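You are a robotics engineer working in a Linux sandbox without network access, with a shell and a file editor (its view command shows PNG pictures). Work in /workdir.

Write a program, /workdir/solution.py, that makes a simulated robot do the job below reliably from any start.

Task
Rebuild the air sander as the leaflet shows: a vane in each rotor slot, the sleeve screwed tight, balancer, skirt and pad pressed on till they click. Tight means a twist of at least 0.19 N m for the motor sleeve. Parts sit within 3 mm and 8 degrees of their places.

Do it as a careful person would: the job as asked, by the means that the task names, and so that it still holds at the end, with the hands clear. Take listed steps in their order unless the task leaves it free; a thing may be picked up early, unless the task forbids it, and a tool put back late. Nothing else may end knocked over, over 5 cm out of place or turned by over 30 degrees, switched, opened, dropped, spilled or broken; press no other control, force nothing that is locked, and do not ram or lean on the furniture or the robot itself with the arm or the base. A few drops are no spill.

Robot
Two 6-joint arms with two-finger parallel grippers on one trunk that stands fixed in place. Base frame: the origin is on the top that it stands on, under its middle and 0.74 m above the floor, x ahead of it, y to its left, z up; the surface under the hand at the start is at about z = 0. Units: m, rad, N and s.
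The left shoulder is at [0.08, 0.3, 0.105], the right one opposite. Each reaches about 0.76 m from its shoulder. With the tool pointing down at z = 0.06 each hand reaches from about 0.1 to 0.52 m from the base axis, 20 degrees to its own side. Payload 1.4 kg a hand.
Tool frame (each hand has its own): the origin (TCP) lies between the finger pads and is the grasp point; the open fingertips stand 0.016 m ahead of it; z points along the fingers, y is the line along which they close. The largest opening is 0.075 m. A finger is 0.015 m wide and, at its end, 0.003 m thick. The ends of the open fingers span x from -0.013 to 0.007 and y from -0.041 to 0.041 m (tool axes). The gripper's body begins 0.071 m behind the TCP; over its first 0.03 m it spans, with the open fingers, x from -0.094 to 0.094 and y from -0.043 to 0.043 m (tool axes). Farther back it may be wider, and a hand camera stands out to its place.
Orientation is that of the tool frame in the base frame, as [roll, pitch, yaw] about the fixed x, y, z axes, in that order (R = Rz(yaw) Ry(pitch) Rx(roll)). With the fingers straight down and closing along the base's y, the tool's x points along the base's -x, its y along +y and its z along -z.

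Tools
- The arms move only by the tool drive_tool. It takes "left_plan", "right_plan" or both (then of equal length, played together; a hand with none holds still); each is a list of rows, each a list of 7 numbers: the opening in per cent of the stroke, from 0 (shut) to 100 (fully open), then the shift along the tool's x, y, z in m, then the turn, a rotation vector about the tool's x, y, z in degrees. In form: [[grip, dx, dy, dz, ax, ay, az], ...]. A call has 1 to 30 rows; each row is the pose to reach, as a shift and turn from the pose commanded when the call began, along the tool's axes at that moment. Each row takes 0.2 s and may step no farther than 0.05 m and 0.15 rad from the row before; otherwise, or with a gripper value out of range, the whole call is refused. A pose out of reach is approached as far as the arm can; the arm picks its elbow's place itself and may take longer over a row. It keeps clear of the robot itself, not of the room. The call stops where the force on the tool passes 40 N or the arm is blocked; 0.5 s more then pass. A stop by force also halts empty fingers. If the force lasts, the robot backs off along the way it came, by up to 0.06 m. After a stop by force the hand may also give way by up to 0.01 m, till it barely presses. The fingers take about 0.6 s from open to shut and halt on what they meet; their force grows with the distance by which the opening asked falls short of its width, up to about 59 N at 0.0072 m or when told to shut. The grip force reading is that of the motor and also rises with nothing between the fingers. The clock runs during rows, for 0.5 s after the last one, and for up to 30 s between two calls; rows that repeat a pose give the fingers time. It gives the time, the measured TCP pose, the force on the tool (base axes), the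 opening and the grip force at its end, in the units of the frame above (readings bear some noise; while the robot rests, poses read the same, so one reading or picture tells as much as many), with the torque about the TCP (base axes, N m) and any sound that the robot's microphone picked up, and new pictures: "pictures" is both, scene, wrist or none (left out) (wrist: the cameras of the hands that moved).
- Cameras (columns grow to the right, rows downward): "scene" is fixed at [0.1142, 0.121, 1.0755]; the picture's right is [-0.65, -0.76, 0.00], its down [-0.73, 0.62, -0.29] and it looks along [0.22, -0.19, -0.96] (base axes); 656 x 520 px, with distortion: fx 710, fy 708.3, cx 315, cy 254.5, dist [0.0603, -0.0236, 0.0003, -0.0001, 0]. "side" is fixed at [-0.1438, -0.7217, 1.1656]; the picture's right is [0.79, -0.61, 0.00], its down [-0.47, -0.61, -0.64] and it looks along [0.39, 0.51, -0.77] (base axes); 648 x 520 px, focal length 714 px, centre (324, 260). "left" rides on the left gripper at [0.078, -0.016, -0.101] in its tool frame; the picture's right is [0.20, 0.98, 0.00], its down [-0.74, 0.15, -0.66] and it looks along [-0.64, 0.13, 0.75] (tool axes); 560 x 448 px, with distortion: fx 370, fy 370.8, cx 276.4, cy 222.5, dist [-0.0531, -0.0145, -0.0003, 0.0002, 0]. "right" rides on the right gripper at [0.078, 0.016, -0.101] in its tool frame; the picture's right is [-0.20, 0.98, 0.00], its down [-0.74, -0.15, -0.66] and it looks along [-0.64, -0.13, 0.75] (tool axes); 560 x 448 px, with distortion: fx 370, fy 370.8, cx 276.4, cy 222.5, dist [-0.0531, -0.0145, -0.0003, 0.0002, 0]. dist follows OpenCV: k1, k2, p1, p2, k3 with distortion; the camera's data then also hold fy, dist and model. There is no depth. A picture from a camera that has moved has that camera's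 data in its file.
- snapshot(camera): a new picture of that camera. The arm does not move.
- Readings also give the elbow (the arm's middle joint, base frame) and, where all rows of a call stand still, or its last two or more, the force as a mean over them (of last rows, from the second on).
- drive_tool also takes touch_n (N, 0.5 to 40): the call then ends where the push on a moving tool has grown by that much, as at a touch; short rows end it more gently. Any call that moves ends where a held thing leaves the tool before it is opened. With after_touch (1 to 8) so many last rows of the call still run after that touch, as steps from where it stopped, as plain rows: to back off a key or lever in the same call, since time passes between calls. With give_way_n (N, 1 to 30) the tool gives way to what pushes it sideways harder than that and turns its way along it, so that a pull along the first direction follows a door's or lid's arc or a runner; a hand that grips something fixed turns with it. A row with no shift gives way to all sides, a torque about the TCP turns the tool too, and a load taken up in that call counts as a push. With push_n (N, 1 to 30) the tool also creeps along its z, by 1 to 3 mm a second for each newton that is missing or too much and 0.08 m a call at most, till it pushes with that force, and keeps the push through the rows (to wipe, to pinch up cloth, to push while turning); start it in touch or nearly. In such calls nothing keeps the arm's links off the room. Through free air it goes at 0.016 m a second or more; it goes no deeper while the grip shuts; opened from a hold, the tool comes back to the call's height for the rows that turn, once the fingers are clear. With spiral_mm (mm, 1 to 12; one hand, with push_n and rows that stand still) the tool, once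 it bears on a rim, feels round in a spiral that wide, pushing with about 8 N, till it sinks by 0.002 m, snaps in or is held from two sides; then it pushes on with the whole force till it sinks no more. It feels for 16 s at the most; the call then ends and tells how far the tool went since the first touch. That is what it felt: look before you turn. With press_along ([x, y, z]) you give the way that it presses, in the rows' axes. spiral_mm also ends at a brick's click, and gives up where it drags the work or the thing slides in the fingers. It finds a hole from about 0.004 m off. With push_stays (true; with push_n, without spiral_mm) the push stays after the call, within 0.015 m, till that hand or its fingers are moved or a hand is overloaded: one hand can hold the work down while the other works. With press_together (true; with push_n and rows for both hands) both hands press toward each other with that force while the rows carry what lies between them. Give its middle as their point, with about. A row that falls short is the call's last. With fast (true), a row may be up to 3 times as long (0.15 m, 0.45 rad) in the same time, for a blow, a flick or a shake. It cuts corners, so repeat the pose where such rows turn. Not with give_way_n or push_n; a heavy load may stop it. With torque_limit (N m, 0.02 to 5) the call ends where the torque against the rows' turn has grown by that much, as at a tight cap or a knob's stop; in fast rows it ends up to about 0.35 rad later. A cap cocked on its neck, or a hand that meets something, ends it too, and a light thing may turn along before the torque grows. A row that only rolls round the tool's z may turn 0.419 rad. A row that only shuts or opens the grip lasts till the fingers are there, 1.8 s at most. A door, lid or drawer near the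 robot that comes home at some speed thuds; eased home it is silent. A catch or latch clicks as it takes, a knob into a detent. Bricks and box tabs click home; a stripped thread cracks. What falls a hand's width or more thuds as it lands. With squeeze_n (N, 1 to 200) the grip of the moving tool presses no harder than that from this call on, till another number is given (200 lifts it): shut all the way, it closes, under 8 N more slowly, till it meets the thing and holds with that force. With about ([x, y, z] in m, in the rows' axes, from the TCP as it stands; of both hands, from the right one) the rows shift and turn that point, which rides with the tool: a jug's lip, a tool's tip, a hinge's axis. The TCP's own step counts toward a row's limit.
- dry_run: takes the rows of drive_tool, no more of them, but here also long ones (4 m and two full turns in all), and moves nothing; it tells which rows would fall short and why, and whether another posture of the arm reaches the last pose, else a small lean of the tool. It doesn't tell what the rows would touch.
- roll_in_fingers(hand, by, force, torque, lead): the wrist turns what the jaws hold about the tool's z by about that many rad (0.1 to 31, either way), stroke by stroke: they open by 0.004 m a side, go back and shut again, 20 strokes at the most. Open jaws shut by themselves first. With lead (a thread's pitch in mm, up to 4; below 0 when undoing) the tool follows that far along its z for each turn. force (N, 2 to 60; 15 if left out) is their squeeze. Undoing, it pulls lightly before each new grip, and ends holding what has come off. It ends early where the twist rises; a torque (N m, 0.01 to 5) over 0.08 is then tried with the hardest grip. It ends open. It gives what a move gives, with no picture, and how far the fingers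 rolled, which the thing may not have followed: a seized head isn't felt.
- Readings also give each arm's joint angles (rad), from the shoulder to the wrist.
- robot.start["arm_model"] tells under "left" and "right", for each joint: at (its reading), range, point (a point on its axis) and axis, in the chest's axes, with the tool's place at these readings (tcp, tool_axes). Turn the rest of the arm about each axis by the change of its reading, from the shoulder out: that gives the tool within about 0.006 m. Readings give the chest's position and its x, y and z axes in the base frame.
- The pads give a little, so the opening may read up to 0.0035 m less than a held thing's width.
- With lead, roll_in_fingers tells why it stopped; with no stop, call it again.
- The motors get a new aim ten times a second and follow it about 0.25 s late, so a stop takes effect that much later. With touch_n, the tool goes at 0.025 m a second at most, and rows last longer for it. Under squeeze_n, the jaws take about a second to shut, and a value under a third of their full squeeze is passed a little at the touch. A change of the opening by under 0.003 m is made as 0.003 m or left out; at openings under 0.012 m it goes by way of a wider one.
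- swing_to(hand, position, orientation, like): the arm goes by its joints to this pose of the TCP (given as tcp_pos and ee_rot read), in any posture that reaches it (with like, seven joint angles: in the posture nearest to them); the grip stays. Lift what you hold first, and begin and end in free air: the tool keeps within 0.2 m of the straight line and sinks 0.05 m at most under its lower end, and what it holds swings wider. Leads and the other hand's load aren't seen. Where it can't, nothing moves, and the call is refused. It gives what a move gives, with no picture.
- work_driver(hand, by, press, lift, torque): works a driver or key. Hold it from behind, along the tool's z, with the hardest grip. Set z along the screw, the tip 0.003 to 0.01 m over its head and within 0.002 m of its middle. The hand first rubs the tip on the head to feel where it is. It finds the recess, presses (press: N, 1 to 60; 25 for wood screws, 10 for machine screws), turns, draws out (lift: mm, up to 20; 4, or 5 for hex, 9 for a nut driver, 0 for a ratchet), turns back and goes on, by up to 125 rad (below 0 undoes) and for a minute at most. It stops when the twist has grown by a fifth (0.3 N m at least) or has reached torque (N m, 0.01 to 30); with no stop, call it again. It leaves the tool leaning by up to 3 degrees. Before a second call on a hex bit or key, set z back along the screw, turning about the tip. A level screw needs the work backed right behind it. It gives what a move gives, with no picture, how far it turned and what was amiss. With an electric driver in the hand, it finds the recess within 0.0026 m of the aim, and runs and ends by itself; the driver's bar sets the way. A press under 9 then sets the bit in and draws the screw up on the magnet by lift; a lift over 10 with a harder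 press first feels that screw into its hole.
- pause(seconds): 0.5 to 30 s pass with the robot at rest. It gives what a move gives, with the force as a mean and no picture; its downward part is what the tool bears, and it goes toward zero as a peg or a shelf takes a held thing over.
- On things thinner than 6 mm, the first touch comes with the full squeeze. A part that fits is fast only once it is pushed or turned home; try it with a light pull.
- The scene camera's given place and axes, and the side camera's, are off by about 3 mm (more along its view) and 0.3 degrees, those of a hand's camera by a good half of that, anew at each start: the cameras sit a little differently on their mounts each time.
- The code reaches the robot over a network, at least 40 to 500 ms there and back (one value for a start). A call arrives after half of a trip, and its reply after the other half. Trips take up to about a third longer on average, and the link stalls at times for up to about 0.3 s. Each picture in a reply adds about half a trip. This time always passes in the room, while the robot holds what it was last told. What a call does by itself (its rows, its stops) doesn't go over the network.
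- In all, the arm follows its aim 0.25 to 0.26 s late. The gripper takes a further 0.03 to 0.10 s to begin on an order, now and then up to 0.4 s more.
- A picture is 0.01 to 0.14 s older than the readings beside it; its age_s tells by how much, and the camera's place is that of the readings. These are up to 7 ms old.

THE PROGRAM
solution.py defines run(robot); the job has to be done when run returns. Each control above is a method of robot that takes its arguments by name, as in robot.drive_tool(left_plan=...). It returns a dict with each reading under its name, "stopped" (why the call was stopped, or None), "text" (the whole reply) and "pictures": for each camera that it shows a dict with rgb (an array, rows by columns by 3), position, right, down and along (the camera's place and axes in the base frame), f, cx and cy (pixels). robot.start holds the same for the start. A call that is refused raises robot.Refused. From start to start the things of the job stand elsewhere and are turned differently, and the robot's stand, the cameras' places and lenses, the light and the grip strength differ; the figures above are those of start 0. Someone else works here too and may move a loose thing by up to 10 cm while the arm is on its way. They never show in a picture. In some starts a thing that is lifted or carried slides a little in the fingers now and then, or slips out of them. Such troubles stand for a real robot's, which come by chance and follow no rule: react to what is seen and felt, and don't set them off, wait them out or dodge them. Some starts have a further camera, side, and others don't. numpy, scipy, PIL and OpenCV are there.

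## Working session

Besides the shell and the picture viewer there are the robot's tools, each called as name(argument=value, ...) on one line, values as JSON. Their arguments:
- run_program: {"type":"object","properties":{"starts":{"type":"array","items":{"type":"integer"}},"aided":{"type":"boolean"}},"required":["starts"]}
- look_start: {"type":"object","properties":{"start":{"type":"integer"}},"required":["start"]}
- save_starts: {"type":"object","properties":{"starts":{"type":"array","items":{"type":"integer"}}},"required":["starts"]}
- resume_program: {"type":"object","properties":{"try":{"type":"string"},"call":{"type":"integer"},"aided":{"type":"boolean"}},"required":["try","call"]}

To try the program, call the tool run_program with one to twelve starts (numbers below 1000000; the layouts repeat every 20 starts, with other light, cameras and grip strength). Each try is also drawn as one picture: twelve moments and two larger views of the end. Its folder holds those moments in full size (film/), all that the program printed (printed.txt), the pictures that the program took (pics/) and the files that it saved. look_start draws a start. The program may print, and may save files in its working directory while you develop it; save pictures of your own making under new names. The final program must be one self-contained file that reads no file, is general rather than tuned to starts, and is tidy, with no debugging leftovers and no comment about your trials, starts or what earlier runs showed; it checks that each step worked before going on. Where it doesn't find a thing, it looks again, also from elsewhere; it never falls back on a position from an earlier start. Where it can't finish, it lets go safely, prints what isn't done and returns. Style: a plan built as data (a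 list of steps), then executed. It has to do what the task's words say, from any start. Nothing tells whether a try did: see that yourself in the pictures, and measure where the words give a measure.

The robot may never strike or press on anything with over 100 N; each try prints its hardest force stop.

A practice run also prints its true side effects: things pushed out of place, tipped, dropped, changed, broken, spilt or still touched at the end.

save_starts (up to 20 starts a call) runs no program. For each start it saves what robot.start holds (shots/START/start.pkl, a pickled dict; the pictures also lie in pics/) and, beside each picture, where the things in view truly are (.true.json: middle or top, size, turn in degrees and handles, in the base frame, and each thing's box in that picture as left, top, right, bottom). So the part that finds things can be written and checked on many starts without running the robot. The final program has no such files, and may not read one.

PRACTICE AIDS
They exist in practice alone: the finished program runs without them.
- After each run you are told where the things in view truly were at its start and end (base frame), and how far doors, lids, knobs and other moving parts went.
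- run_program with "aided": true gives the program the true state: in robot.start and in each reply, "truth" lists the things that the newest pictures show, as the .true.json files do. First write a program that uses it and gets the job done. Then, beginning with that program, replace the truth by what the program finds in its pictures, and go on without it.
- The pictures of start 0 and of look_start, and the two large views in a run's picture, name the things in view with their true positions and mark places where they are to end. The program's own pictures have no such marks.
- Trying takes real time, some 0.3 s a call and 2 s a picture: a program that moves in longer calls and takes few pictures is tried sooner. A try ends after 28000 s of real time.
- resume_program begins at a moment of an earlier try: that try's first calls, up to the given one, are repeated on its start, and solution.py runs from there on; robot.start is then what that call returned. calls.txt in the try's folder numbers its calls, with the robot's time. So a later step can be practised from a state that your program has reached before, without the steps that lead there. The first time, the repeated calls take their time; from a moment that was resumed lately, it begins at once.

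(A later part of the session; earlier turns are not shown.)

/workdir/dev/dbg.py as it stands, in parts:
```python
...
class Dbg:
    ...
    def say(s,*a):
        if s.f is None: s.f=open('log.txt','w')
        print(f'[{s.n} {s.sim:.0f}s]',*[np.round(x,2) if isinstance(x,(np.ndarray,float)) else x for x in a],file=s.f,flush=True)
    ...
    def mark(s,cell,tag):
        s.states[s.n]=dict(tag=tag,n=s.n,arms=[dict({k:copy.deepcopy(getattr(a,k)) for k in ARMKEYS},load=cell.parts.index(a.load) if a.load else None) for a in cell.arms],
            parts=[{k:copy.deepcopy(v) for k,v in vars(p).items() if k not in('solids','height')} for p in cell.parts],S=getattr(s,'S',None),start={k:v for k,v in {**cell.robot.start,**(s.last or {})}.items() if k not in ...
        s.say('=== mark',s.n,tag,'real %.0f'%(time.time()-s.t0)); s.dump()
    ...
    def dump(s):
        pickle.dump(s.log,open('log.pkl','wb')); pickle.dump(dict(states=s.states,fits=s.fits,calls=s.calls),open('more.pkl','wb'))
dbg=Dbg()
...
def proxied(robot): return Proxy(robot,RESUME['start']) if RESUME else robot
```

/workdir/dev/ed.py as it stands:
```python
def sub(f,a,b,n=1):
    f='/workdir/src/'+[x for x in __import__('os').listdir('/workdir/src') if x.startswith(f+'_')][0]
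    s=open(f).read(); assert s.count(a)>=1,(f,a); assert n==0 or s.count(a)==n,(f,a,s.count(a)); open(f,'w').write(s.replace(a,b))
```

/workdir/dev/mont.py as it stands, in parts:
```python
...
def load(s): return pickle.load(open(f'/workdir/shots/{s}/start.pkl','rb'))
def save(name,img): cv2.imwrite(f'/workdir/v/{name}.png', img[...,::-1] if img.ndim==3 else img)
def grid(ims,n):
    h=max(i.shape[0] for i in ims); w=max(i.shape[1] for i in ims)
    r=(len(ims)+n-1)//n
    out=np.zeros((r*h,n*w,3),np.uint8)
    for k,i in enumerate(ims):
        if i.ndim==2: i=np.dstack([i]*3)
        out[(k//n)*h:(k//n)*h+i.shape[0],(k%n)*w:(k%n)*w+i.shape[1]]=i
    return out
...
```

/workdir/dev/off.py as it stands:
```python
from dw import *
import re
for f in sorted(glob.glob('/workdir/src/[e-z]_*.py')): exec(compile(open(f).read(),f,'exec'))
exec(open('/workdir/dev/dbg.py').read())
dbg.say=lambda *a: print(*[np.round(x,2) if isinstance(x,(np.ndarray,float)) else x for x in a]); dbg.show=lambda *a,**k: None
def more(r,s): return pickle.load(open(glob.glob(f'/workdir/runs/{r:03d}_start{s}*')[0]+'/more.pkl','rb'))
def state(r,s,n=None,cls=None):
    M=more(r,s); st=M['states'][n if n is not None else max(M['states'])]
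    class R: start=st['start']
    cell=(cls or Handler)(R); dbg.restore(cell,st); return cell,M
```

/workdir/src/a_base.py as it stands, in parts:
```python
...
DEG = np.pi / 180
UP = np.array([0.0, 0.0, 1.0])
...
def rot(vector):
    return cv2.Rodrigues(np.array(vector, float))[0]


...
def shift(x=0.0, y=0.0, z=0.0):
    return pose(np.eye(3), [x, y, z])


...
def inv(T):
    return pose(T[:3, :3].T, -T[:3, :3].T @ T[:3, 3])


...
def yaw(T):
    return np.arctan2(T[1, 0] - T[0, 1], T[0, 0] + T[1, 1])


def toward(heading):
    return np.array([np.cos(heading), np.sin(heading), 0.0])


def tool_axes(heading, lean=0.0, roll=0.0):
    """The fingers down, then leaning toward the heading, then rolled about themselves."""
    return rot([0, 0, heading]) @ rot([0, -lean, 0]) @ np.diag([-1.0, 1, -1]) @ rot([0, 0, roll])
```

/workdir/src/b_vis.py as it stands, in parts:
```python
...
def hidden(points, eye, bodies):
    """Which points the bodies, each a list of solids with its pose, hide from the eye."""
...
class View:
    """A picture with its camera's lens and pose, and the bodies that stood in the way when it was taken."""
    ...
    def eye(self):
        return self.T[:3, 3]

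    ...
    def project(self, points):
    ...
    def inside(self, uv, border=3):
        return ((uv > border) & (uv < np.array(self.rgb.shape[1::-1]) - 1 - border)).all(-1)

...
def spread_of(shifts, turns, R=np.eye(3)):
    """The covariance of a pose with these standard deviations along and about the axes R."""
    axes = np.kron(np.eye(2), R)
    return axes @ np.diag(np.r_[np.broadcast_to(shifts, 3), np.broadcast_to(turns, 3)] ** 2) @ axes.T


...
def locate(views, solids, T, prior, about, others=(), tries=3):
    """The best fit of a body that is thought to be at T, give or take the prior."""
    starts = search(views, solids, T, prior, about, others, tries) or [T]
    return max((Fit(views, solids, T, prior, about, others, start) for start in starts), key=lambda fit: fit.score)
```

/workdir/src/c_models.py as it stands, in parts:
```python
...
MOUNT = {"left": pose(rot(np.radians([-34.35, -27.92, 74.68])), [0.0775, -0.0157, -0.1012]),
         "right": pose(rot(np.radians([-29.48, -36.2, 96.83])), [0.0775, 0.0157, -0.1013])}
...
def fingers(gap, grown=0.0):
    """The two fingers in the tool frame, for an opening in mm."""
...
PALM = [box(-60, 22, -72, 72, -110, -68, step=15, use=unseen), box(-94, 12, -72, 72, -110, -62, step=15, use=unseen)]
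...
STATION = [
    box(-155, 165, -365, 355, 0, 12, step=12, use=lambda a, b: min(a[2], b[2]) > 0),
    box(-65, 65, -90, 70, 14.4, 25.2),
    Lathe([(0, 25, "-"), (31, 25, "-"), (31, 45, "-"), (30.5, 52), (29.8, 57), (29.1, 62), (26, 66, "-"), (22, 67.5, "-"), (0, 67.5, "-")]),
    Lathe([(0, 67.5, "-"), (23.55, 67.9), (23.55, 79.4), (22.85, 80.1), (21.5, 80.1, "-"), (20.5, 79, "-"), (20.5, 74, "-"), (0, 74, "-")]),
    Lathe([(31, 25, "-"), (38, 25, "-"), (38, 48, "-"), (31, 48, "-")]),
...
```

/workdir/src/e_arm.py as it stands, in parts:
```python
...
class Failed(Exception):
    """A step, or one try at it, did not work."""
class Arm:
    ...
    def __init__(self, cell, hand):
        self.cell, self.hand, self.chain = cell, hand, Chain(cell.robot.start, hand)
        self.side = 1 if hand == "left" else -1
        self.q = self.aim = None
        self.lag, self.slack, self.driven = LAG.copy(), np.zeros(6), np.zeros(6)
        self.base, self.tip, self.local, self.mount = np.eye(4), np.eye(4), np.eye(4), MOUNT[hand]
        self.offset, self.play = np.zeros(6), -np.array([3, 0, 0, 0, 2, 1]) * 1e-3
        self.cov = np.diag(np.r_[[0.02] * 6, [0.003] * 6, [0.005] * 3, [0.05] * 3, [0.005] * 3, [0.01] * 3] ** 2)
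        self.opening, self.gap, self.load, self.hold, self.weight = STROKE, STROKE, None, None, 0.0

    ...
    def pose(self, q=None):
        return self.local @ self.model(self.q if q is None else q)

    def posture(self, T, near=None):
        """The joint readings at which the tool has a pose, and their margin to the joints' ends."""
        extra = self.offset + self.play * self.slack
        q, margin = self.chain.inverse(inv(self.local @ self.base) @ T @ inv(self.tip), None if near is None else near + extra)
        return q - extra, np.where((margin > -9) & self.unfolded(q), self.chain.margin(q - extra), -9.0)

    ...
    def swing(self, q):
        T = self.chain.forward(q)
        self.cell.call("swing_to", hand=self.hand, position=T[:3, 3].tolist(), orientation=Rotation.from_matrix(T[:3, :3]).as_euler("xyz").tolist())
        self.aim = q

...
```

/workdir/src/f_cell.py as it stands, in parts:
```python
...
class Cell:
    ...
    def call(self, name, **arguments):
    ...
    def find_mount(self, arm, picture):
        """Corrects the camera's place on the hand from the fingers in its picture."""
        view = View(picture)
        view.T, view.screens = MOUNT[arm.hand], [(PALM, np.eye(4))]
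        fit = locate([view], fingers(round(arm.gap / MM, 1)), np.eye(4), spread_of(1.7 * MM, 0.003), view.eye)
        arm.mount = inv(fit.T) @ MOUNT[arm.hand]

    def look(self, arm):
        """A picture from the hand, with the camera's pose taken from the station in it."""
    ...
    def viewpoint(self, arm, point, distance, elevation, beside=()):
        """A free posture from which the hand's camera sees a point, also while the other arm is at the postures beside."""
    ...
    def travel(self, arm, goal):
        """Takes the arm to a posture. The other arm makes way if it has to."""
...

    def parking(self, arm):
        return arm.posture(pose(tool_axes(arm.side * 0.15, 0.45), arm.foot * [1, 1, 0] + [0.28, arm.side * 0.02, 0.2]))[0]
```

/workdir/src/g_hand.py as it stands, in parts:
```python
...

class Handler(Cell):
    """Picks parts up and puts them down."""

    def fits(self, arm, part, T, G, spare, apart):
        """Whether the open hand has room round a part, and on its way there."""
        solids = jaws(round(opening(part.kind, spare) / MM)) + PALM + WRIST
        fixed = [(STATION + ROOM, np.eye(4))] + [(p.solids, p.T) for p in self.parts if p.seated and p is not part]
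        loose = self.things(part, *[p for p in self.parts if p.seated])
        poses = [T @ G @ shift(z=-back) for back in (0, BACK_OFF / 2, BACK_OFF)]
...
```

```bash
cd /workdir && grep -v "look \|step \|^left\|^chest\|^right_e\|^right_j" runs/018_start0/log.txt | sed "s/'name'.*'size'//;s/\['stopped.*//" | cut -c1-190
```

```text
[471 0s] === mark 471 skirt real 92
[471 0s] plan right lean 22.0 (array([-0.45,  0.18,  2.03,  0.66,  1.33,  0.22]), array(0.88)) (array([0.77, 0.31, 1.38, 1.  , 1.56, 0.  ]), array(0.53))
[474 636s]     fit skirt q=0.77 n=222 at [  16.45 -372.29   10.85] up [ -0.06 -19.78] yaw 116.9 d [  0.45  -2.31   0.07 -14.11  -0.75  -1.18]
[476 638s]     fit skirt q=0.64 n=220 at [  16.79 -372.41   10.18] up [ -0.01 -19.73] yaw 116.9 d [ 0.34 -0.12 -0.67 -0.8   0.85  0.31]
[481 644s] shut skirt 55.4 59.0
[483 646s]     fit skirt q=0.65 n=194 at [  18.12 -373.75   35.15] up [ -0.56 -18.73] yaw 116.9 d [ -0.42  -0.82   0.43 -15.03  -3.51  -1.53]
[483 646s] hold [ 3.54 -0.84 19.41] gap 55.4
[487 653s]     fit skirt q=0.57 n=315 at [ -6.11   0.37 157.13] up [0.42 0.85] yaw -164.2 d [-0.33 -0.2   0.29 -6.48  3.14  0.07]
[487 653s] align [  6.48  -0.96   1.7   14.72  -7.47 -13.68]
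[490 655s]     fit skirt q=0.58 n=315 at [  2.08   1.27 159.28] up [-1.39  0.22] yaw -170.0 d [ 0.16  0.14 -0.15  3.97 -0.92  0.07]
[490 655s] align [-1.54 -1.87 -0.45  2.77 24.42 87.63]
[493 657s]     fit skirt q=0.59 n=315 at [  0.22  -0.8  158.73] up [-0.88  0.85] yaw -170.0 d [-0.02 -0.07  0.08 -4.19  0.9  -0.04]
[493 657s] align [ 0.15  0.34  0.07 14.11 15.98 87.82]
[496 660s]     fit skirt q=0.72 n=293 at [ -0.72  -0.36 126.9 ] up [0.16 0.14] yaw -165.0 d [-0.08 -0.03  0.01  0.24  2.32  0.01]
[496 660s] align [ 1.11 -0.12  1.9   2.41 -2.75 -0.08]
[499 662s]     fit skirt q=0.70 n=296 at [  1.58   0.4  130.46] up [-0.95 -0.25] yaw -163.9 d [ 0.05  0.01 -0.03 -0.49 -0.9  -0.02]
[499 662s] align [ -1.23  -0.86  -1.64  -4.13  16.57 -19.65]
[502 664s]     fit skirt q=0.72 n=294 at [ -1.12  -1.33 126.06] up [-0.16  0.18] yaw -164.3 d [-0.11 -0.06  0.06  0.24  2.11  0.01]
[502 664s] align [  1.54   0.83   2.73   3.22   2.7  -12.84]
[505 666s]     fit skirt q=0.72 n=292 at [ -0.84  -1.5  126.18] up [-0.32  0.26] yaw -163.9 d [-0.02 -0.02  0.02 -0.48 -0.37 -0.  ]
[505 666s] align [  1.27   0.99   2.61   4.56   5.47 -19.06]
[508 668s]     fit skirt q=0.71 n=297 at [  1.56   0.63 130.58] up [-1.03 -0.34] yaw -163.8 d [ 0.01 -0.01  0.03  0.94 -1.17 -0.01]
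[508 668s] align [ -1.22  -1.08  -1.76  -5.76  17.97 -21.02]
[511 669s]     fit skirt q=0.71 n=295 at [  0.26  -0.43 128.51] up [-0.55 -0.07] yaw -163.8 d [-0.06  0.   -0.    0.76  2.59  0.02]
[511 669s] align [  0.14  -0.04   0.28  -1.11   9.53 -20.62]
[511 669s] === mark 511 skirt hover real 171
[512 672s] sunk [-0.04  0.19  5.77 -5.19 -3.05 21.43] [  0.73  39.92 -12.17   8.44  -0.66   0.08]
[514 672s]     fit skirt q=0.73 n=291 at [  0.28  -0.29 125.26] up [-0.16  0.34] yaw -163.8 d [-0.06 -0.08  0.06 -2.24  0.92  0.01]
[515 674s]   ! drive_tool None ['heard: snap']
[515 674s] press 4 [-1.02  0.58  0.38 -9.41  0.9  24.7 ] [  2.54  34.    34.11  36.62  14.4  -10.82] [2.2, 1.4, 9.6] [0.05, 0.19, 0.01] 
[518 675s]     fit skirt q=0.72 n=277 at [ -0.17   0.11 119.42] up [0.07 0.38] yaw -163.7 d [ 0.11  0.1  -0.06  0.53  0.31 -0.  ]
[522 678s]     fit skirt q=0.76 n=359 at [  0.09   0.02 119.32] up [-0.02  0.15] yaw -163.7 d [ 0.24 -0.13 -0.11  4.09 -1.63  0.02]
[522 678s] [{: [0.057, 0.057, 0.018], 'yaw': -165.0, 'tilt': 0, 'foot_top_z': [0.119, 0.137]}]
[522 678s] === mark 522 pad real 196
[522 678s] plan right lean 22.0 (array([-0.16,  0.4 ,  1.68,  0.63,  1.62,  0.09]), array(0.91)) (array([0.77, 0.33, 1.26, 1.11, 1.57, 0.01]), array(0.42))
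[525 685s]     fit pad q=0.73 n=114 at [ 125.12 -355.81   11.61] up [-0.81  0.28] yaw 1.0 d [  0.96  -1.76  -0.49  -4.91 -14.17  -0.01]
[527 687s]     fit pad q=0.76 n=115 at [ 125.48 -355.96   11.63] up [-1.    0.37] yaw 1.0 d [ 0.33 -0.12  0.02 -1.61 -3.2  -0.01]
[532 693s] shut pad 48.2 58.9
[534 695s]     fit pad q=0.80 n=104 at [ 127.41 -357.72   33.79] up [-1.44  0.29] yaw 1.0 d [ 0.29 -0.58  0.81  1.27 -7.39  0.12]
[534 695s] hold [ 6.42 -0.47 25.77] gap 48.2
[539 703s]     fit pad q=0.62 n=206 at [ -4.27   0.73 151.97] up [0.32 0.27] yaw 60.2 d [-0.75 -0.52  0.58 -4.27  5.02 -0.1 ]
[539 703s] align [ 2.47 -0.1  -1.55  4.77 -5.58 -3.84]
[542 705s]     fit pad q=0.64 n=206 at [ -2.13   0.21 151.57] up [-0.24  0.68] yaw 62.1 d [ 0.03  0.07 -0.04  1.47  0.19  0.02]
[542 705s] align [  0.34   0.42  -1.16  11.98   3.94 -36.45]
[545 707s]     fit pad q=0.63 n=206 at [ -2.02   0.24 151.4 ] up [-0.15  0.78] yaw 62.1 d [-0.07 -0.06  0.05 -1.07  0.56 -0.03]
[545 707s] align [  0.23   0.4   -0.99  13.7    2.38 -36.54]
[548 709s]     fit pad q=0.63 n=205 at [ -2.2    0.74 149.04] up [0.12 0.89] yaw 61.6 d [ 0.08  0.05 -0.05  0.7  -0.97  0.03]
[548 709s] align [  0.39  -0.14   1.37  15.45  -2.24 -28.66]
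[551 711s]     fit pad q=0.63 n=205 at [ -2.1    0.52 149.43] up [-0.01  0.91] yaw 61.9 d [ 0.09  0.06 -0.1  -0.17 -0.52  0.01]
[551 711s] align [  0.3    0.08   0.98  15.83  -0.02 -32.31]
[551 711s] === mark 551 pad hover real 251
[552 713s] sunk [  0.8    0.87   0.85 -31.65  18.1   31.58] [  1.14  24.63 -10.12   6.39   0.18  -1.15]
[554 713s]     fit pad q=0.59 n=201 at [ -1.11   1.36 140.71] up [0.91 1.79] yaw 61.9 d [-0.11 -0.09  0.1  -0.67  0.5  -0.02]
[555 715s] press 4 [ -1.03   1.52   0.52 -31.13  20.09  33.99] [  2.19  39.14  28.02  35.99 -14.43   9.15] [2.2, 1.8, 10.3] [-0.04, 0.03, 0.07] 
[556 716s] press 8 [ -1.13   1.08  -0.32 -32.55  24.32  35.62] [  4.28  56.18  42.8   50.49 -14.85  12.69] [1.8, 2.6, 14.1] [-0.09, 0.03, 0.0] 
[557 717s] press 12 [ -1.14   1.1   -2.16 -31.89  23.69  35.64] [  4.62  79.63  45.17  76.2  -16.55  13.08] [-0.4, -0.5, 15.7] [-0.06, -0.04, -0.02] 
[558 718s]   ! drive_tool None ['heard: snap']
[558 718s] press 16 [ -1.69   1.76  -3.15 -32.04  26.45  38.3 ] [  3.91  97.08  58.69  94.37 -16.51  14.56] [-0.2, -0.7, 18.3] [-0.03, -0.07, 0.04] 
[561 720s]     fit pad q=0.61 n=200 at [ -0.32   2.42 139.26] up [0.61 1.43] yaw 61.8 d [ 0.1   0.06 -0.08  0.79 -2.34  0.07]
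[565 723s]     fit pad q=0.63 n=270 at [ -1.21   0.4  138.75] up [-0.63 -0.17] yaw 61.9 d [ -1.13  -2.32  -0.5   27.94 -21.59   1.6 ]
[565 723s] [{: [0.05, 0.05, 0.022], 'yaw': 60.0, 'tilt': 0, 'foot_top_z': [0.139, 0.161]}]
[565 723s] === mark 565 exit real 289
```

```bash
cd /workdir/dev && ls ../shots | tr '\n' ' '; python3 - <<'F'
from mont import *
ims=[cv2.resize(load(s)['pictures']['scene']['rgb'],(340,270),interpolation=cv2.INTER_AREA) for s in range(20)]
save('a',grid(ims,4))
for s in range(20):
    p=load(s)['pictures']['scene']; print(s,np.round(p['position'],2),p['rgb'].shape,round(p['f']),'side' in load(s)['pictures'],end=' | ')
F
```

```text
0 1 10 11 12 13 14 15 16 17 18 19 2 3 4 5 6 7 8 9 0 [0.11 0.12 1.08] (520, 656, 3) 710 True | 1 [0.11 0.02 1.09] (520, 656, 3) 630 True | 2 [-0.62 -0.78  1.39] (520, 656, 3) 710 True | 3 [ 0.04 -0.    1.05] (520, 656, 3) 690 True | 4 [ 0.07 -0.65  0.82] (520, 656, 3) 608 True | 5 [ 0.07 -0.11  1.06] (520, 656, 3) 616 True | 6 [ 0.   -0.49  0.9 ] (520, 656, 3) 639 True | 7 [-0.16 -0.84  0.98] (520, 656, 3) 710 True | 8 [-0.39 -1.01  1.39] (520, 656, 3) 710 True | 9 [-0.42 -0.61  1.02] (520, 656, 3) 710 True | 10 [ 0.02 -0.17  1.04] (520, 656, 3) 710 True | 11 [0.11 0.07 1.08] (520, 656, 3) 663 True | 12 [ 0.08 -0.97  0.36] (520, 656, 3) 707 True | 13 [ 0.09 -0.22  1.06] (520, 656, 3) 710 True | 14 [-0.11 -0.    1.02] (520, 656, 3) 709 True | 15 [0.01 0.17 1.03] (520, 656, 3) 710 True | 16 [ 0.1  -0.08  1.07] (520, 656, 3) 680 True | 17 [-0.06 -0.56  0.81] (520, 656, 3) 643 True | 18 [-0.21 -0.59  0.74] (520, 656, 3) 622 True | 19 [0.08 0.14 1.05] (520, 656, 3) 710 True | 
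```

View /workdir/v/a.png

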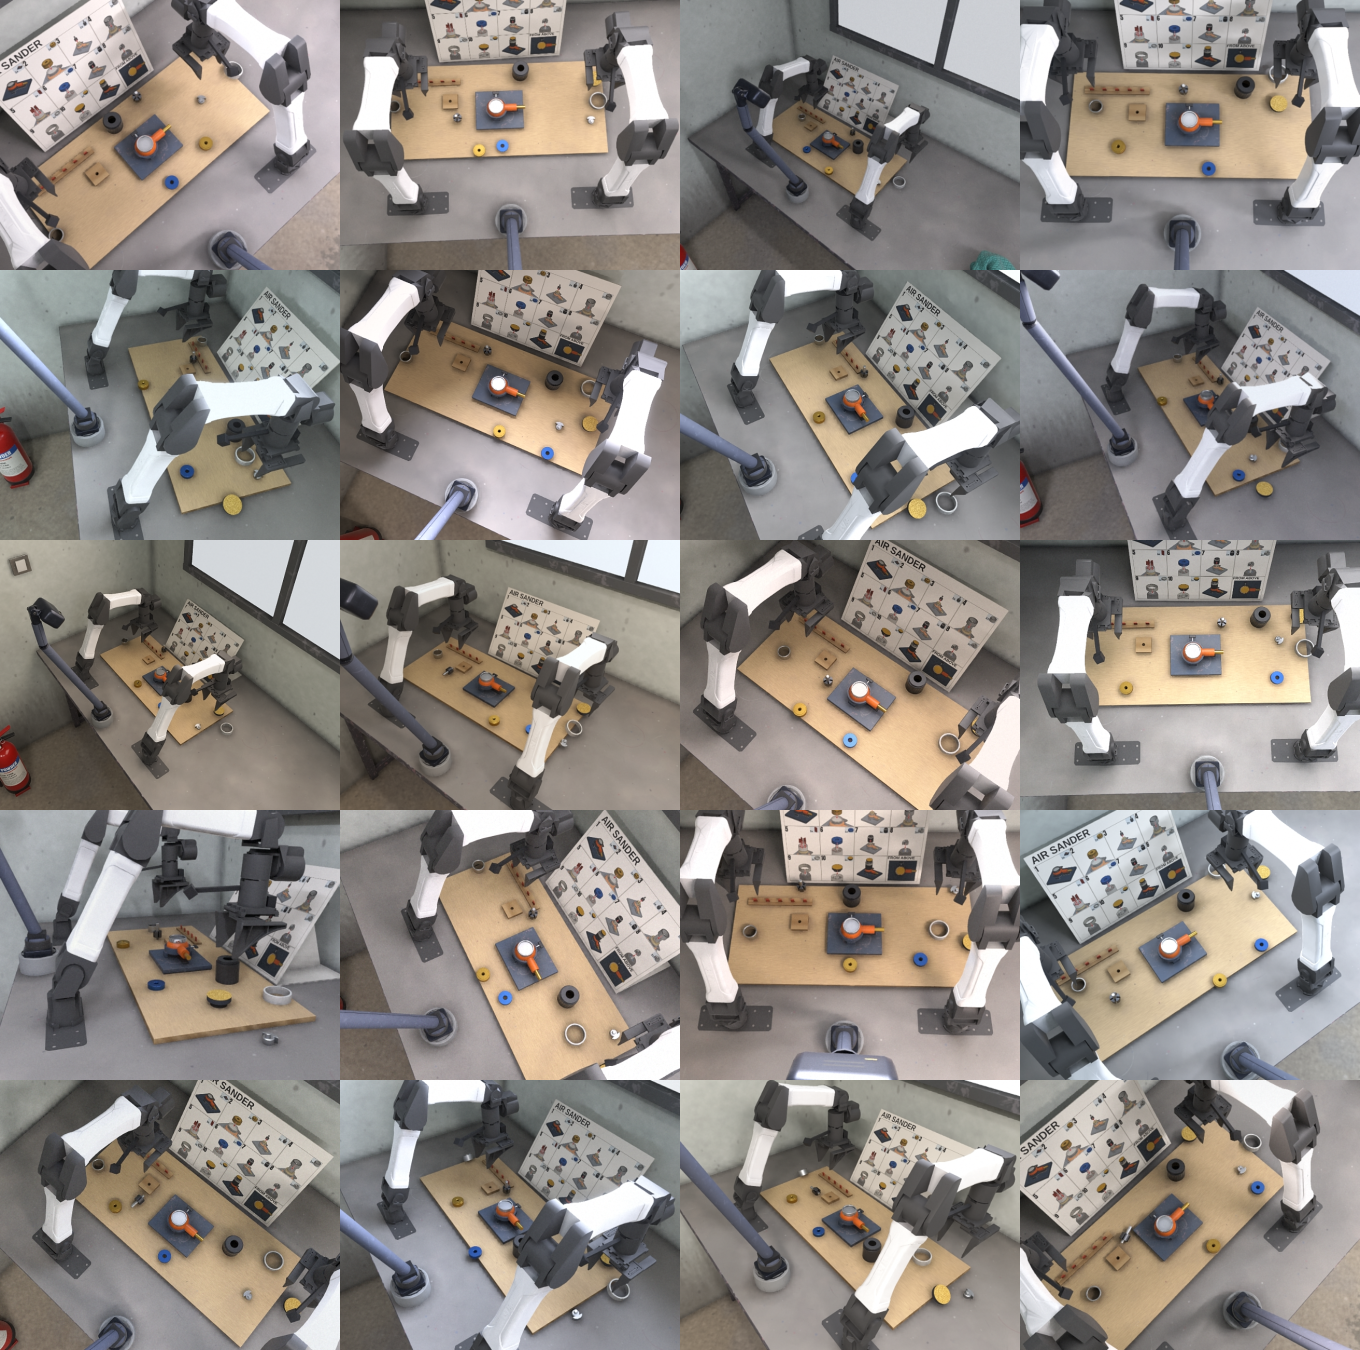

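```bash
cd /workdir/dev && cat > t.py <<'F'
from off import *
import json
def truth(s):
    T={}
    for f in glob.glob(f'/workdir/shots/{s}/**/*.true.json',recursive=True):
        t=json.load(open(f)); t=t['things'] if isinstance(t,dict) and 'things' in t else t
        for x in t: T[x['name']]=x
    return T
for s in range(20):
    d=load(s); b=truth(s)['sander work board']['centre']; t0=time.time()
    v=View(d['pictures']['scene'])
    fits=[locate([v],STATION,shift(x,y),spread_of([.035,.035,.003],[.004,.004,.03]),np.array([x,y,0]),tries=2) for x in (.27,.34,.41) for y in (-.12,-.04,.04,.12)]
    fits.sort(key=lambda f:-f.score); f=fits[0]
    f2=locate([v],STATION,pose(rot([0,0,yaw(f.T)]),f.T[:3,3]*[1,1,0]),spread_of([.008,.008,.003],[.004,.004,.02]),f.T[:3,3])
    wrong=[g.quality for g in fits if np.linalg.norm(g.T[:3,3]-f.T[:3,3])>.025]
    print(s,'%.2f %.2f'%(f.quality,f2.quality),(f2.T[:3,3]-[b[0]-.005,b[1]+.005,0])*1e3,'yaw %.2f'%(yaw(f2.T)/DEG),'wrong %.2f'%max(wrong or [0]),12-len(wrong),'%.1fs'%(time.time()-t0))
F
python3 t.py
```

```text
0 0.59 0.59 [-10.02   1.79  -2.42] yaw 0.23 wrong 0.00 12 0.9s
1 0.61 0.61 [-4.16 -0.33 -2.88] yaw -0.10 wrong 0.24 11 0.9s
2 0.60 0.60 [ 6.51  0.79 -0.98] yaw 0.11 wrong 0.24 9 0.9s
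3 0.62 0.61 [-3.15 -0.8  -0.97] yaw 0.02 wrong 0.22 11 0.9s
4 0.26 0.26 [-0.36 -4.14  2.99] yaw 0.34 wrong 0.19 9 0.9s
5 0.57 0.57 [-3.13 -0.54  4.33] yaw -0.01 wrong 0.26 11 1.0s
6 0.76 0.76 [-4.53  1.44 -1.09] yaw 0.42 wrong 0.21 9 0.9s
7 0.46 0.46 [-0.73 -1.92 -3.77] yaw -0.01 wrong 0.18 10 1.0s
8 0.56 0.56 [ 0.98  5.95 -1.63] yaw 0.41 wrong 0.24 11 0.9s
9 0.72 0.71 [ 1.01  1.76 -4.6 ] yaw 0.17 wrong 0.20 10 0.9s
10 0.64 0.64 [-1.77  5.7  -6.45] yaw 0.29 wrong 0.21 10 1.0s
11 0.62 0.63 [-4.83  6.94 -2.39] yaw -0.10 wrong 0.23 11 1.1s
12 0.63 0.63 [ 2.41 -1.69  7.21] yaw 0.03 wrong 0.26 11 1.0s
13 0.67 0.67 [-2.14  8.72  2.46] yaw 0.08 wrong 0.26 9 0.9s
14 0.64 0.65 [ 7.59 -0.77 -7.42] yaw 0.04 wrong 0.00 12 0.9s
15 0.64 0.65 [ 6.6  -4.75 -3.21] yaw -0.07 wrong 0.00 12 0.9s
16 0.60 0.60 [-3.14 -4.19 -3.81] yaw -0.04 wrong 0.33 9 1.0s
17 0.64 0.64 [-2.75  2.62 -2.4 ] yaw 0.12 wrong 0.22 9 1.0s
18 0.76 0.76 [8.33 8.66 2.2 ] yaw -0.23 wrong 0.00 12 0.8s
19 0.61 0.60 [-0.54 -5.41 -6.8 ] yaw 0.25 wrong 0.22 10 1.0s
```

```bash
cd /workdir/dev && cat > t.py <<'F'
from off import *
d=load(0)
class R: start=d
ims=[]
X,Y=np.meshgrid(np.arange(-.22,.2,.01),np.arange(-.52,.5,.01),indexing='ij'); P=np.c_[X.ravel(),Y.ravel(),0*X.ravel()+.02]
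SW=[[(0,0.03,.3,.95),(-.07,.16,.3,1.15),(.06,.2,.3,1.0),(.03,.38,.3,1.05),(-.08,.4,.3,1.2)]]
for sx,sy in ((.36,-.065),(.36,.085),(.31,.085),(.31,-.015)):
    cell=Handler(R)
    for a in cell.arms: a.base=shift(-sx,-sy)
    cover=np.zeros(len(P))
    for a in cell.arms:
        for x,y,dist,el in SW[0]:
            try: q=cell.viewpoint(a,np.array([x,y*a.side,.02]),dist,el)
            except Failed: print('fail',sx,sy,a.hand,x,y); continue
            v=View(d['pictures'][a.hand]); T=a.pose(q); v.T=T@a.mount
            ok=v.inside(v.project(P),25)&((P-v.eye)@v.T[:3,2]>0)&(np.linalg.norm(P-v.eye,axis=1)<.45)&~hidden(P,v.eye,[(fingers(75,10)+PALM,T),(STATION,np.eye(4))])
            cover+=ok; print(a.hand,x,y,v.eye,T[:3,3],'el',np.arcsin(-v.T[2,2]).round(2))
    im=np.dstack([np.minimum(cover,3).reshape(X.shape)*80]*3).astype(np.uint8); im[(abs(X-.005)<.16)&(abs(Y+.005)<.36),0]+=15
    im[(cover.reshape(X.shape)==0)&(abs(X-.005)<.16)&(abs(Y+.005)<.36)]=(255,0,0)
    ims.append(cv2.resize(im[::-1,::-1],None,fx=6,fy=6,interpolation=0))
save('a',grid(ims,2))
F
python3 t.py | head -12
```

```text
left 0 0.03 [-0.13  0.15  0.26] [-0.05  0.09  0.18] el 0.65
left -0.07 0.16 [-0.2   0.26  0.27] [-0.12  0.21  0.18] el 0.7
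left 0.06 0.2 [-0.09  0.25  0.27] [-0.    0.23  0.18] el 0.7
left 0.03 0.38 [-0.12  0.36  0.28] [-0.03  0.38  0.19] el 0.75
left -0.08 0.4 [-0.2   0.26  0.25] [-0.15  0.33  0.16] el 0.78
right 0 0.03 [-0.15 -0.12  0.26] [-0.08 -0.08  0.17] el 0.83
right -0.07 0.16 [-0.18 -0.28  0.27] [-0.11 -0.22  0.18] el 0.7
right 0.06 0.2 [-0.1  -0.2   0.27] [-0.01 -0.21  0.18] el 0.7
right 0.03 0.38 [-0.1  -0.31  0.28] [-0.03 -0.36  0.19] el 0.75
right -0.08 0.4 [-0.19 -0.3   0.28] [-0.13 -0.36  0.19] el 0.75
left 0 0.03 [-0.16  0.11  0.26] [-0.08  0.08  0.17] el 0.83
left -0.07 0.16 [-0.25  0.07  0.25] [-0.17  0.12  0.16] el 0.73
```

View /workdir/v/a.png

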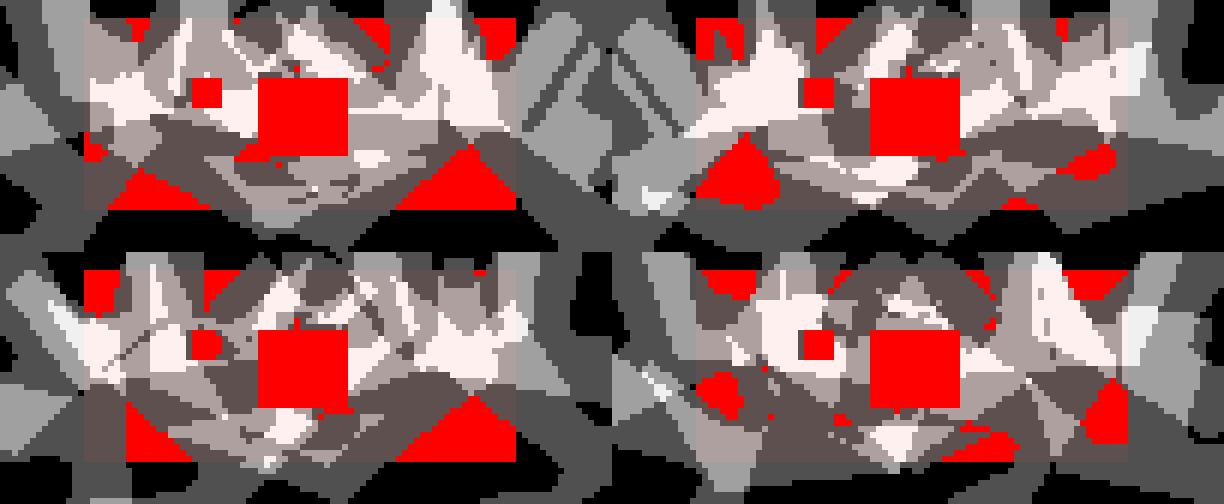

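```bash
cd /workdir/dev && cat > t.py <<'F'
from off import *
d=load(0)
class R: start=d
cell=Handler(R); a=cell.arms[0]; a.mount=MOUNT['left']
X,Y=np.meshgrid(np.arange(.15,.56,.015),np.arange(-.04,.52,.015),indexing='ij'); P=np.c_[X.ravel(),Y.ravel(),0*X.ravel()+.02]
keep=np.linalg.norm(P[:,:2]-[.08,.3],axis=1)>.1
v=View(d['pictures']['left']); v2=View(d['pictures']['right'])
C=list(itertools.product(np.arange(-1.2,1.21,.3),(.2,.25,.3,.36),(.15,.19,.23),(-10,5,20,35),(-1.5,-1,-.5,0,.5,1,1.5)))
Ts=np.array([pose(tool_axes(h+s,l*DEG),a.foot*[1,1,0]+toward(h)*r+UP*z) for h,r,z,l,s in C])
q,m=a.posture(Ts); idx=np.flatnonzero((m>.1)&(Ts[:,1,3]>.07)&(Ts[:,1,3]<.5)); print(len(idx))
cov=[]
F_=np.diag([1,-1,1,1.])
for i in idx:
    T=Ts[i]; ok=keep.copy()
    for mt in (MOUNT['left'],F_@MOUNT['right']@np.diag([-1,1,1,1.])):
        v.T=T@mt; r=P-v.eye; n=np.linalg.norm(r,axis=1)
        ok&=v.inside(v.project(P),38)&(r@v.T[:3,2]>0)&(n<.42)&(-r[:,2]/n>.55)
    v.T=T@MOUNT['left']
    if ok.sum()>100: ok[ok]=~hidden(P[ok],v.eye,[(fingers(75,7)+PALM,T)])
    else: ok[:]=False
    cov.append(ok)
cov=np.array(cov); pickle.dump((C,idx,cov,keep,X,q),open('/tmp/cov.pkl','wb'))
def val(c): return (np.minimum(c,1)+.25*np.minimum(c,2)).sum(-1)
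for N in (4,5):
    ch=[]
    for k in range(N): ch.append(val(cov[ch].sum(0)+cov).argmax())
    for it in range(4*N):
        ch.pop(0); ch.append(val(cov[ch].sum(0)+cov).argmax())
    c=cov[ch].sum(0); print(N,(c[keep]==0).mean(),(c[keep]>=2).mean())
    for i in sorted(ch): print(np.array(C[idx[i]]),q[idx[i]],cov[i].sum())
    for row in c.reshape(X.shape)[::-1,::-1]: print(''.join('.123456'[k] for k in row))
F
python3 t.py
```

```text
602
4 0.20152817574021012 0.08404966571155682
[-0.9   0.2   0.15  5.    1.  ] [ 0.79 -0.22  1.91  1.4   1.64  0.88] 247
[-0.6   0.3   0.19 20.   -1.  ] [ 0.55  0.06  1.49  1.41  1.27 -1.02] 210
[0.   0.2  0.15 5.   1.  ] [-0.11 -0.22  1.91  1.4   1.64  0.88] 226
[ 0.    0.3   0.19 20.    0.  ] [-0.   -0.02  1.58  1.23  1.57  0.  ] 241
........1111111111.....1111...........
........1111111111....1111111....11...
..11...111111111111...111111....1111..
.111111111111111111111111111...111111.
1111111111111111111111111111.111111111
111111111111211111111111111.1111111111
11111111111112111111111111111111111111
11111111111112211111111111.1111111111.
112211111111122211111..1111.111111111.
.1222111111112222..11111111.111111111.
.12222111111111112111111111.1111111111
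111222211.....1112211111111.1111111111
111121111.....1112211111111..111111111
1111111111....1111111111111..111111111
11111111111...1111111111111..111111211
11111111111111111.111111111..111112211
11111111111111111..11111111...11122211
11111111111111111..11111111...11222111
1111111122211111....1111111...11222111
...1111122222211....11111111..12222111
......111222222.....11111111..22222111
........112222211..111111111111222211.
........11122221111111111111111222211.
........11112211111111111111111221111.
.......11111121111111111111111.111111.
....11111111111111111111111....1111111
..111111111.......11111........1111111
1111111111......................111111
5 0.13276026743075453 0.24737344794651384
[-0.9   0.2   0.15  5.    0.5 ] [ 0.84 -0.19  1.89  1.37  1.61  0.44] 266
[-0.6   0.3   0.19 20.   -1.  ] [ 0.55  0.06  1.49  1.41  1.27 -1.02] 210
[-0.6   0.3   0.19 20.    1.  ] [0.64 0.06 1.49 1.41 1.87 1.02] 269
[ 0.    0.3   0.19 20.    0.  ] [-0.   -0.02  1.58  1.23  1.57  0.  ] 241
[ 0.9   0.2   0.15  5.   -1.  ] [-0.79 -0.22  1.91  1.4   1.5  -0.88] 191
........1111111111.....1111..11111....
........1111111111....2111111111121...
..11...111111111111.11221111.1112211..
.111111111111111112222221111111222111.
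11111111111111112222222221111222221111
11111111111111122222222222212222222111
11111111111111222222222222222222222111
1111111111111122222222222212222222111.
1122222111111112222221111222222211111.
1222222222111112211111112222333211111.
1122222222111.211111111122223222221111
111222222.1112221111111122222222222111
11112111111112221111111122111222222111
11111111111112222111111121111222221111
11111111111112222211111111111222221111
1111111121111122221111..11111222211111
111111111111112232211..111111122111111
11111111..1111233221...111111122111111
11111111....12332221...111111121111111
11111111....11232111111111111121111111
11111111...111121111111111111111111111
111111111.11111111111111111111.1111121
111111111111111111111111111111.1112221
111111111111111.1111111111111112222221
11111111111111...11111111111111222222.
11111111...............111111112222211
............................1112222211
................................122111
```

```bash
cd /workdir/dev && sed -i 's/(.2,.25,.3,.36),(.15,.19,.23),(-10,5,20,35)/(.17,.22,.28,.34,.4),(.14,.18,.22,.26),(-5,5,15,25,35)/; s/(n<.42)&(-r\[:,2\]\/n>.55)/(n<.47)\&(-r[:,2]\/n>.5)/; s/for N in (4,5)/for N in (7,)/; s/v.project(P),38/v.project(P),32/; s/(m>.1)/(m>.05)/; s/np.minimum(c,1)+.25/np.minimum(c,1)*2+.25/' t.py && python3 t.py
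```

```text
1451
7 0.0057306590257879654 0.6771728748806113
[-1.2   0.22  0.14 15.    1.  ] [ 1.2  -0.24  1.96  1.28  1.79  0.99] 239
[-1.2   0.22  0.18  5.    0.5 ] [ 1.14 -0.1   1.69  1.47  1.61  0.44] 263
[-0.6   0.28  0.18  5.    0.  ] [0.6  0.14 1.44 1.47 1.57 0.  ] 329
[-0.6   0.28  0.22 15.    0.5 ] [0.6  0.03 1.39 1.49 1.7  0.49] 336
[-0.3   0.17  0.14  5.    1.5 ] [ 0.13 -0.38  2.06  1.44  1.66  1.33] 214
[ 0.    0.22  0.18 15.    1.  ] [ 0.   -0.21  1.77  1.44  1.79  0.99] 289
[ 0.    0.28  0.22 25.    0.  ] [-0.   -0.14  1.59  1.26  1.57  0.  ] 259
..1111111222112222122222222233211111..
11111111122221122222222222223321111111
11111111122222122222222222233321111111
11111111122232122223222222233321111111
11111111112333222223222222233211111112
21111111113333332223222222333211111122
22211111223333344333322211222211111222
22221112222333344333321111222221112221
22222111222334343223322112222222223211
22222211222323333223332122222222233221
12222222112222342223333222222222233222
11222111112222343323333322222222232222
11211111112222233333333323333333322222
12222111111222233334433323333333333222
12222221111122233334433333333223222111
12222222211122113234432222222223222111
22222222222112111212122222222233321222
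22222222222221112222111222222233332222
11122222222221112223111111222333332222
11112222222221122223211112213333322222
11112222222211112223221112222223322222
11122222222211112222222222222222222222
11222222222211111222222222222222211222
22222222222111111222222222222222221211
11111111222111111121122222222222222211
11111111111..1111121111222222222222111
11111111111.......11111112222222222111
1111111111..........111111122222222211
```

```bash
cd /workdir/dev && cat > ../src/fa_find.py <<'F'
# ---------------------------------------------------------------- finding things

# Tool poses from which a hand's camera sees its half of the table: the bearing, radius and height from the arm's base,
# the lean and the swerve.
SURVEY = [(-0.6, 0.28, 0.18, 0.09, 0.0), (-0.6, 0.28, 0.22, 0.26, 0.5), (-1.2, 0.22, 0.18, 0.09, 0.5), (-1.2, 0.22, 0.14, 0.26, 1.0),
          (-0.3, 0.17, 0.14, 0.09, 1.5), (0.0, 0.22, 0.18, 0.26, 1.0), (0.0, 0.28, 0.22, 0.44, 0.0)]


class Finder(Cell):
    """Finds the station and the parts."""

    def find_station(self):
        """Places the arms in the station's frame, by a fixed camera."""
        cameras = [name for name in ("scene", "side") if name in self.robot.start["pictures"]]
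        for bearing, camera in itertools.product((0.15, 0.7, -0.3), cameras):
            for arm in self.arms:
                arm.swing(self.parking(arm, bearing))
            views = [View(reply["pictures"][camera]) for reply in (self.robot.start, self.call("snapshot", camera=camera))]
            prior = spread_of([0.035, 0.035, 0.003], [0.004, 0.004, 0.03])
            fits = [locate(views, STATION, shift(x, y), prior, np.array([x, y, 0]), tries=2)
                    for x in (0.27, 0.34, 0.41) for y in np.arange(-0.2, 0.21, 0.08)]
            fit = max(fits, key=lambda fit: fit.score)
            dbg.say("station", fit.quality, fit.T[:3, 3] * 1e3, yaw(fit.T))  #D
            if fit.quality > 0.38:
                for arm in self.arms:
                    arm.base = inv(pose(rot([0, 0, yaw(fit.T)]), fit.T[:3, 3] * [1, 1, 0]))
                return
        raise Failed("the sander is not to be seen")

    def overviews(self, arm, variant):
        """Pictures of the arm's half of the table, one after another."""
        for bearing, radius, height, lean, swerve in SURVEY:
            bearing = (bearing + (0, 0.2, -0.2)[variant % 3]) * arm.side
            q, margin = arm.posture(pose(tool_axes(bearing + swerve * arm.side, lean), arm.foot * [1, 1, 0] + toward(bearing) * radius + UP * height))
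            if margin > -0.1:
                try:
                    self.travel(arm, q)
                except Failed:
                    continue
                yield self.look(arm)
F
python3 - <<'F'
from ed import *
sub('f','''    def parking(self, arm):
        return arm.posture(pose(tool_axes(arm.side * 0.15, 0.45), arm.foot * [1, 1, 0] + [0.28, arm.side * 0.02, 0.2]))[0]''',
'''    def parking(self, arm, bearing=0.15):
        bearing *= arm.side
        return arm.posture(pose(tool_axes(bearing, 0.45), arm.foot * [1, 1, 0] + toward(bearing) * 0.28 + UP * 0.2))[0]''')
sub('e','[0.005] * 3, [0.05] * 3, [0.005] * 3, [0.01] * 3]','[0.005] * 3, [0.05] * 3, [0.008, 0.008, 0.004], [0.01] * 3]')
sub('g','class Handler(Cell)','class Handler(Finder)')
F
cd ../src; for p in "g_hand h_hand" "fa_find g_find"; do set -- $p; mv $1.py $2.py; done; cd ../dev
cat > x11.py <<'F'
def run(robot):
    cell=Handler(proxied(robot))
    try: go(cell)
    finally: dbg.mark(cell,'exit'); print('real',time.time()-dbg.t0)
def go(cell):
    for arm in cell.arms: cell.find_mount(arm,cell.robot.start['pictures'][arm.hand])
    cell.find_station()
    for arm in cell.arms:
        list(cell.overviews(arm,0)); cell.travel(arm,cell.parking(arm))
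F
./mk x11.py
```

```text
(no output)
```

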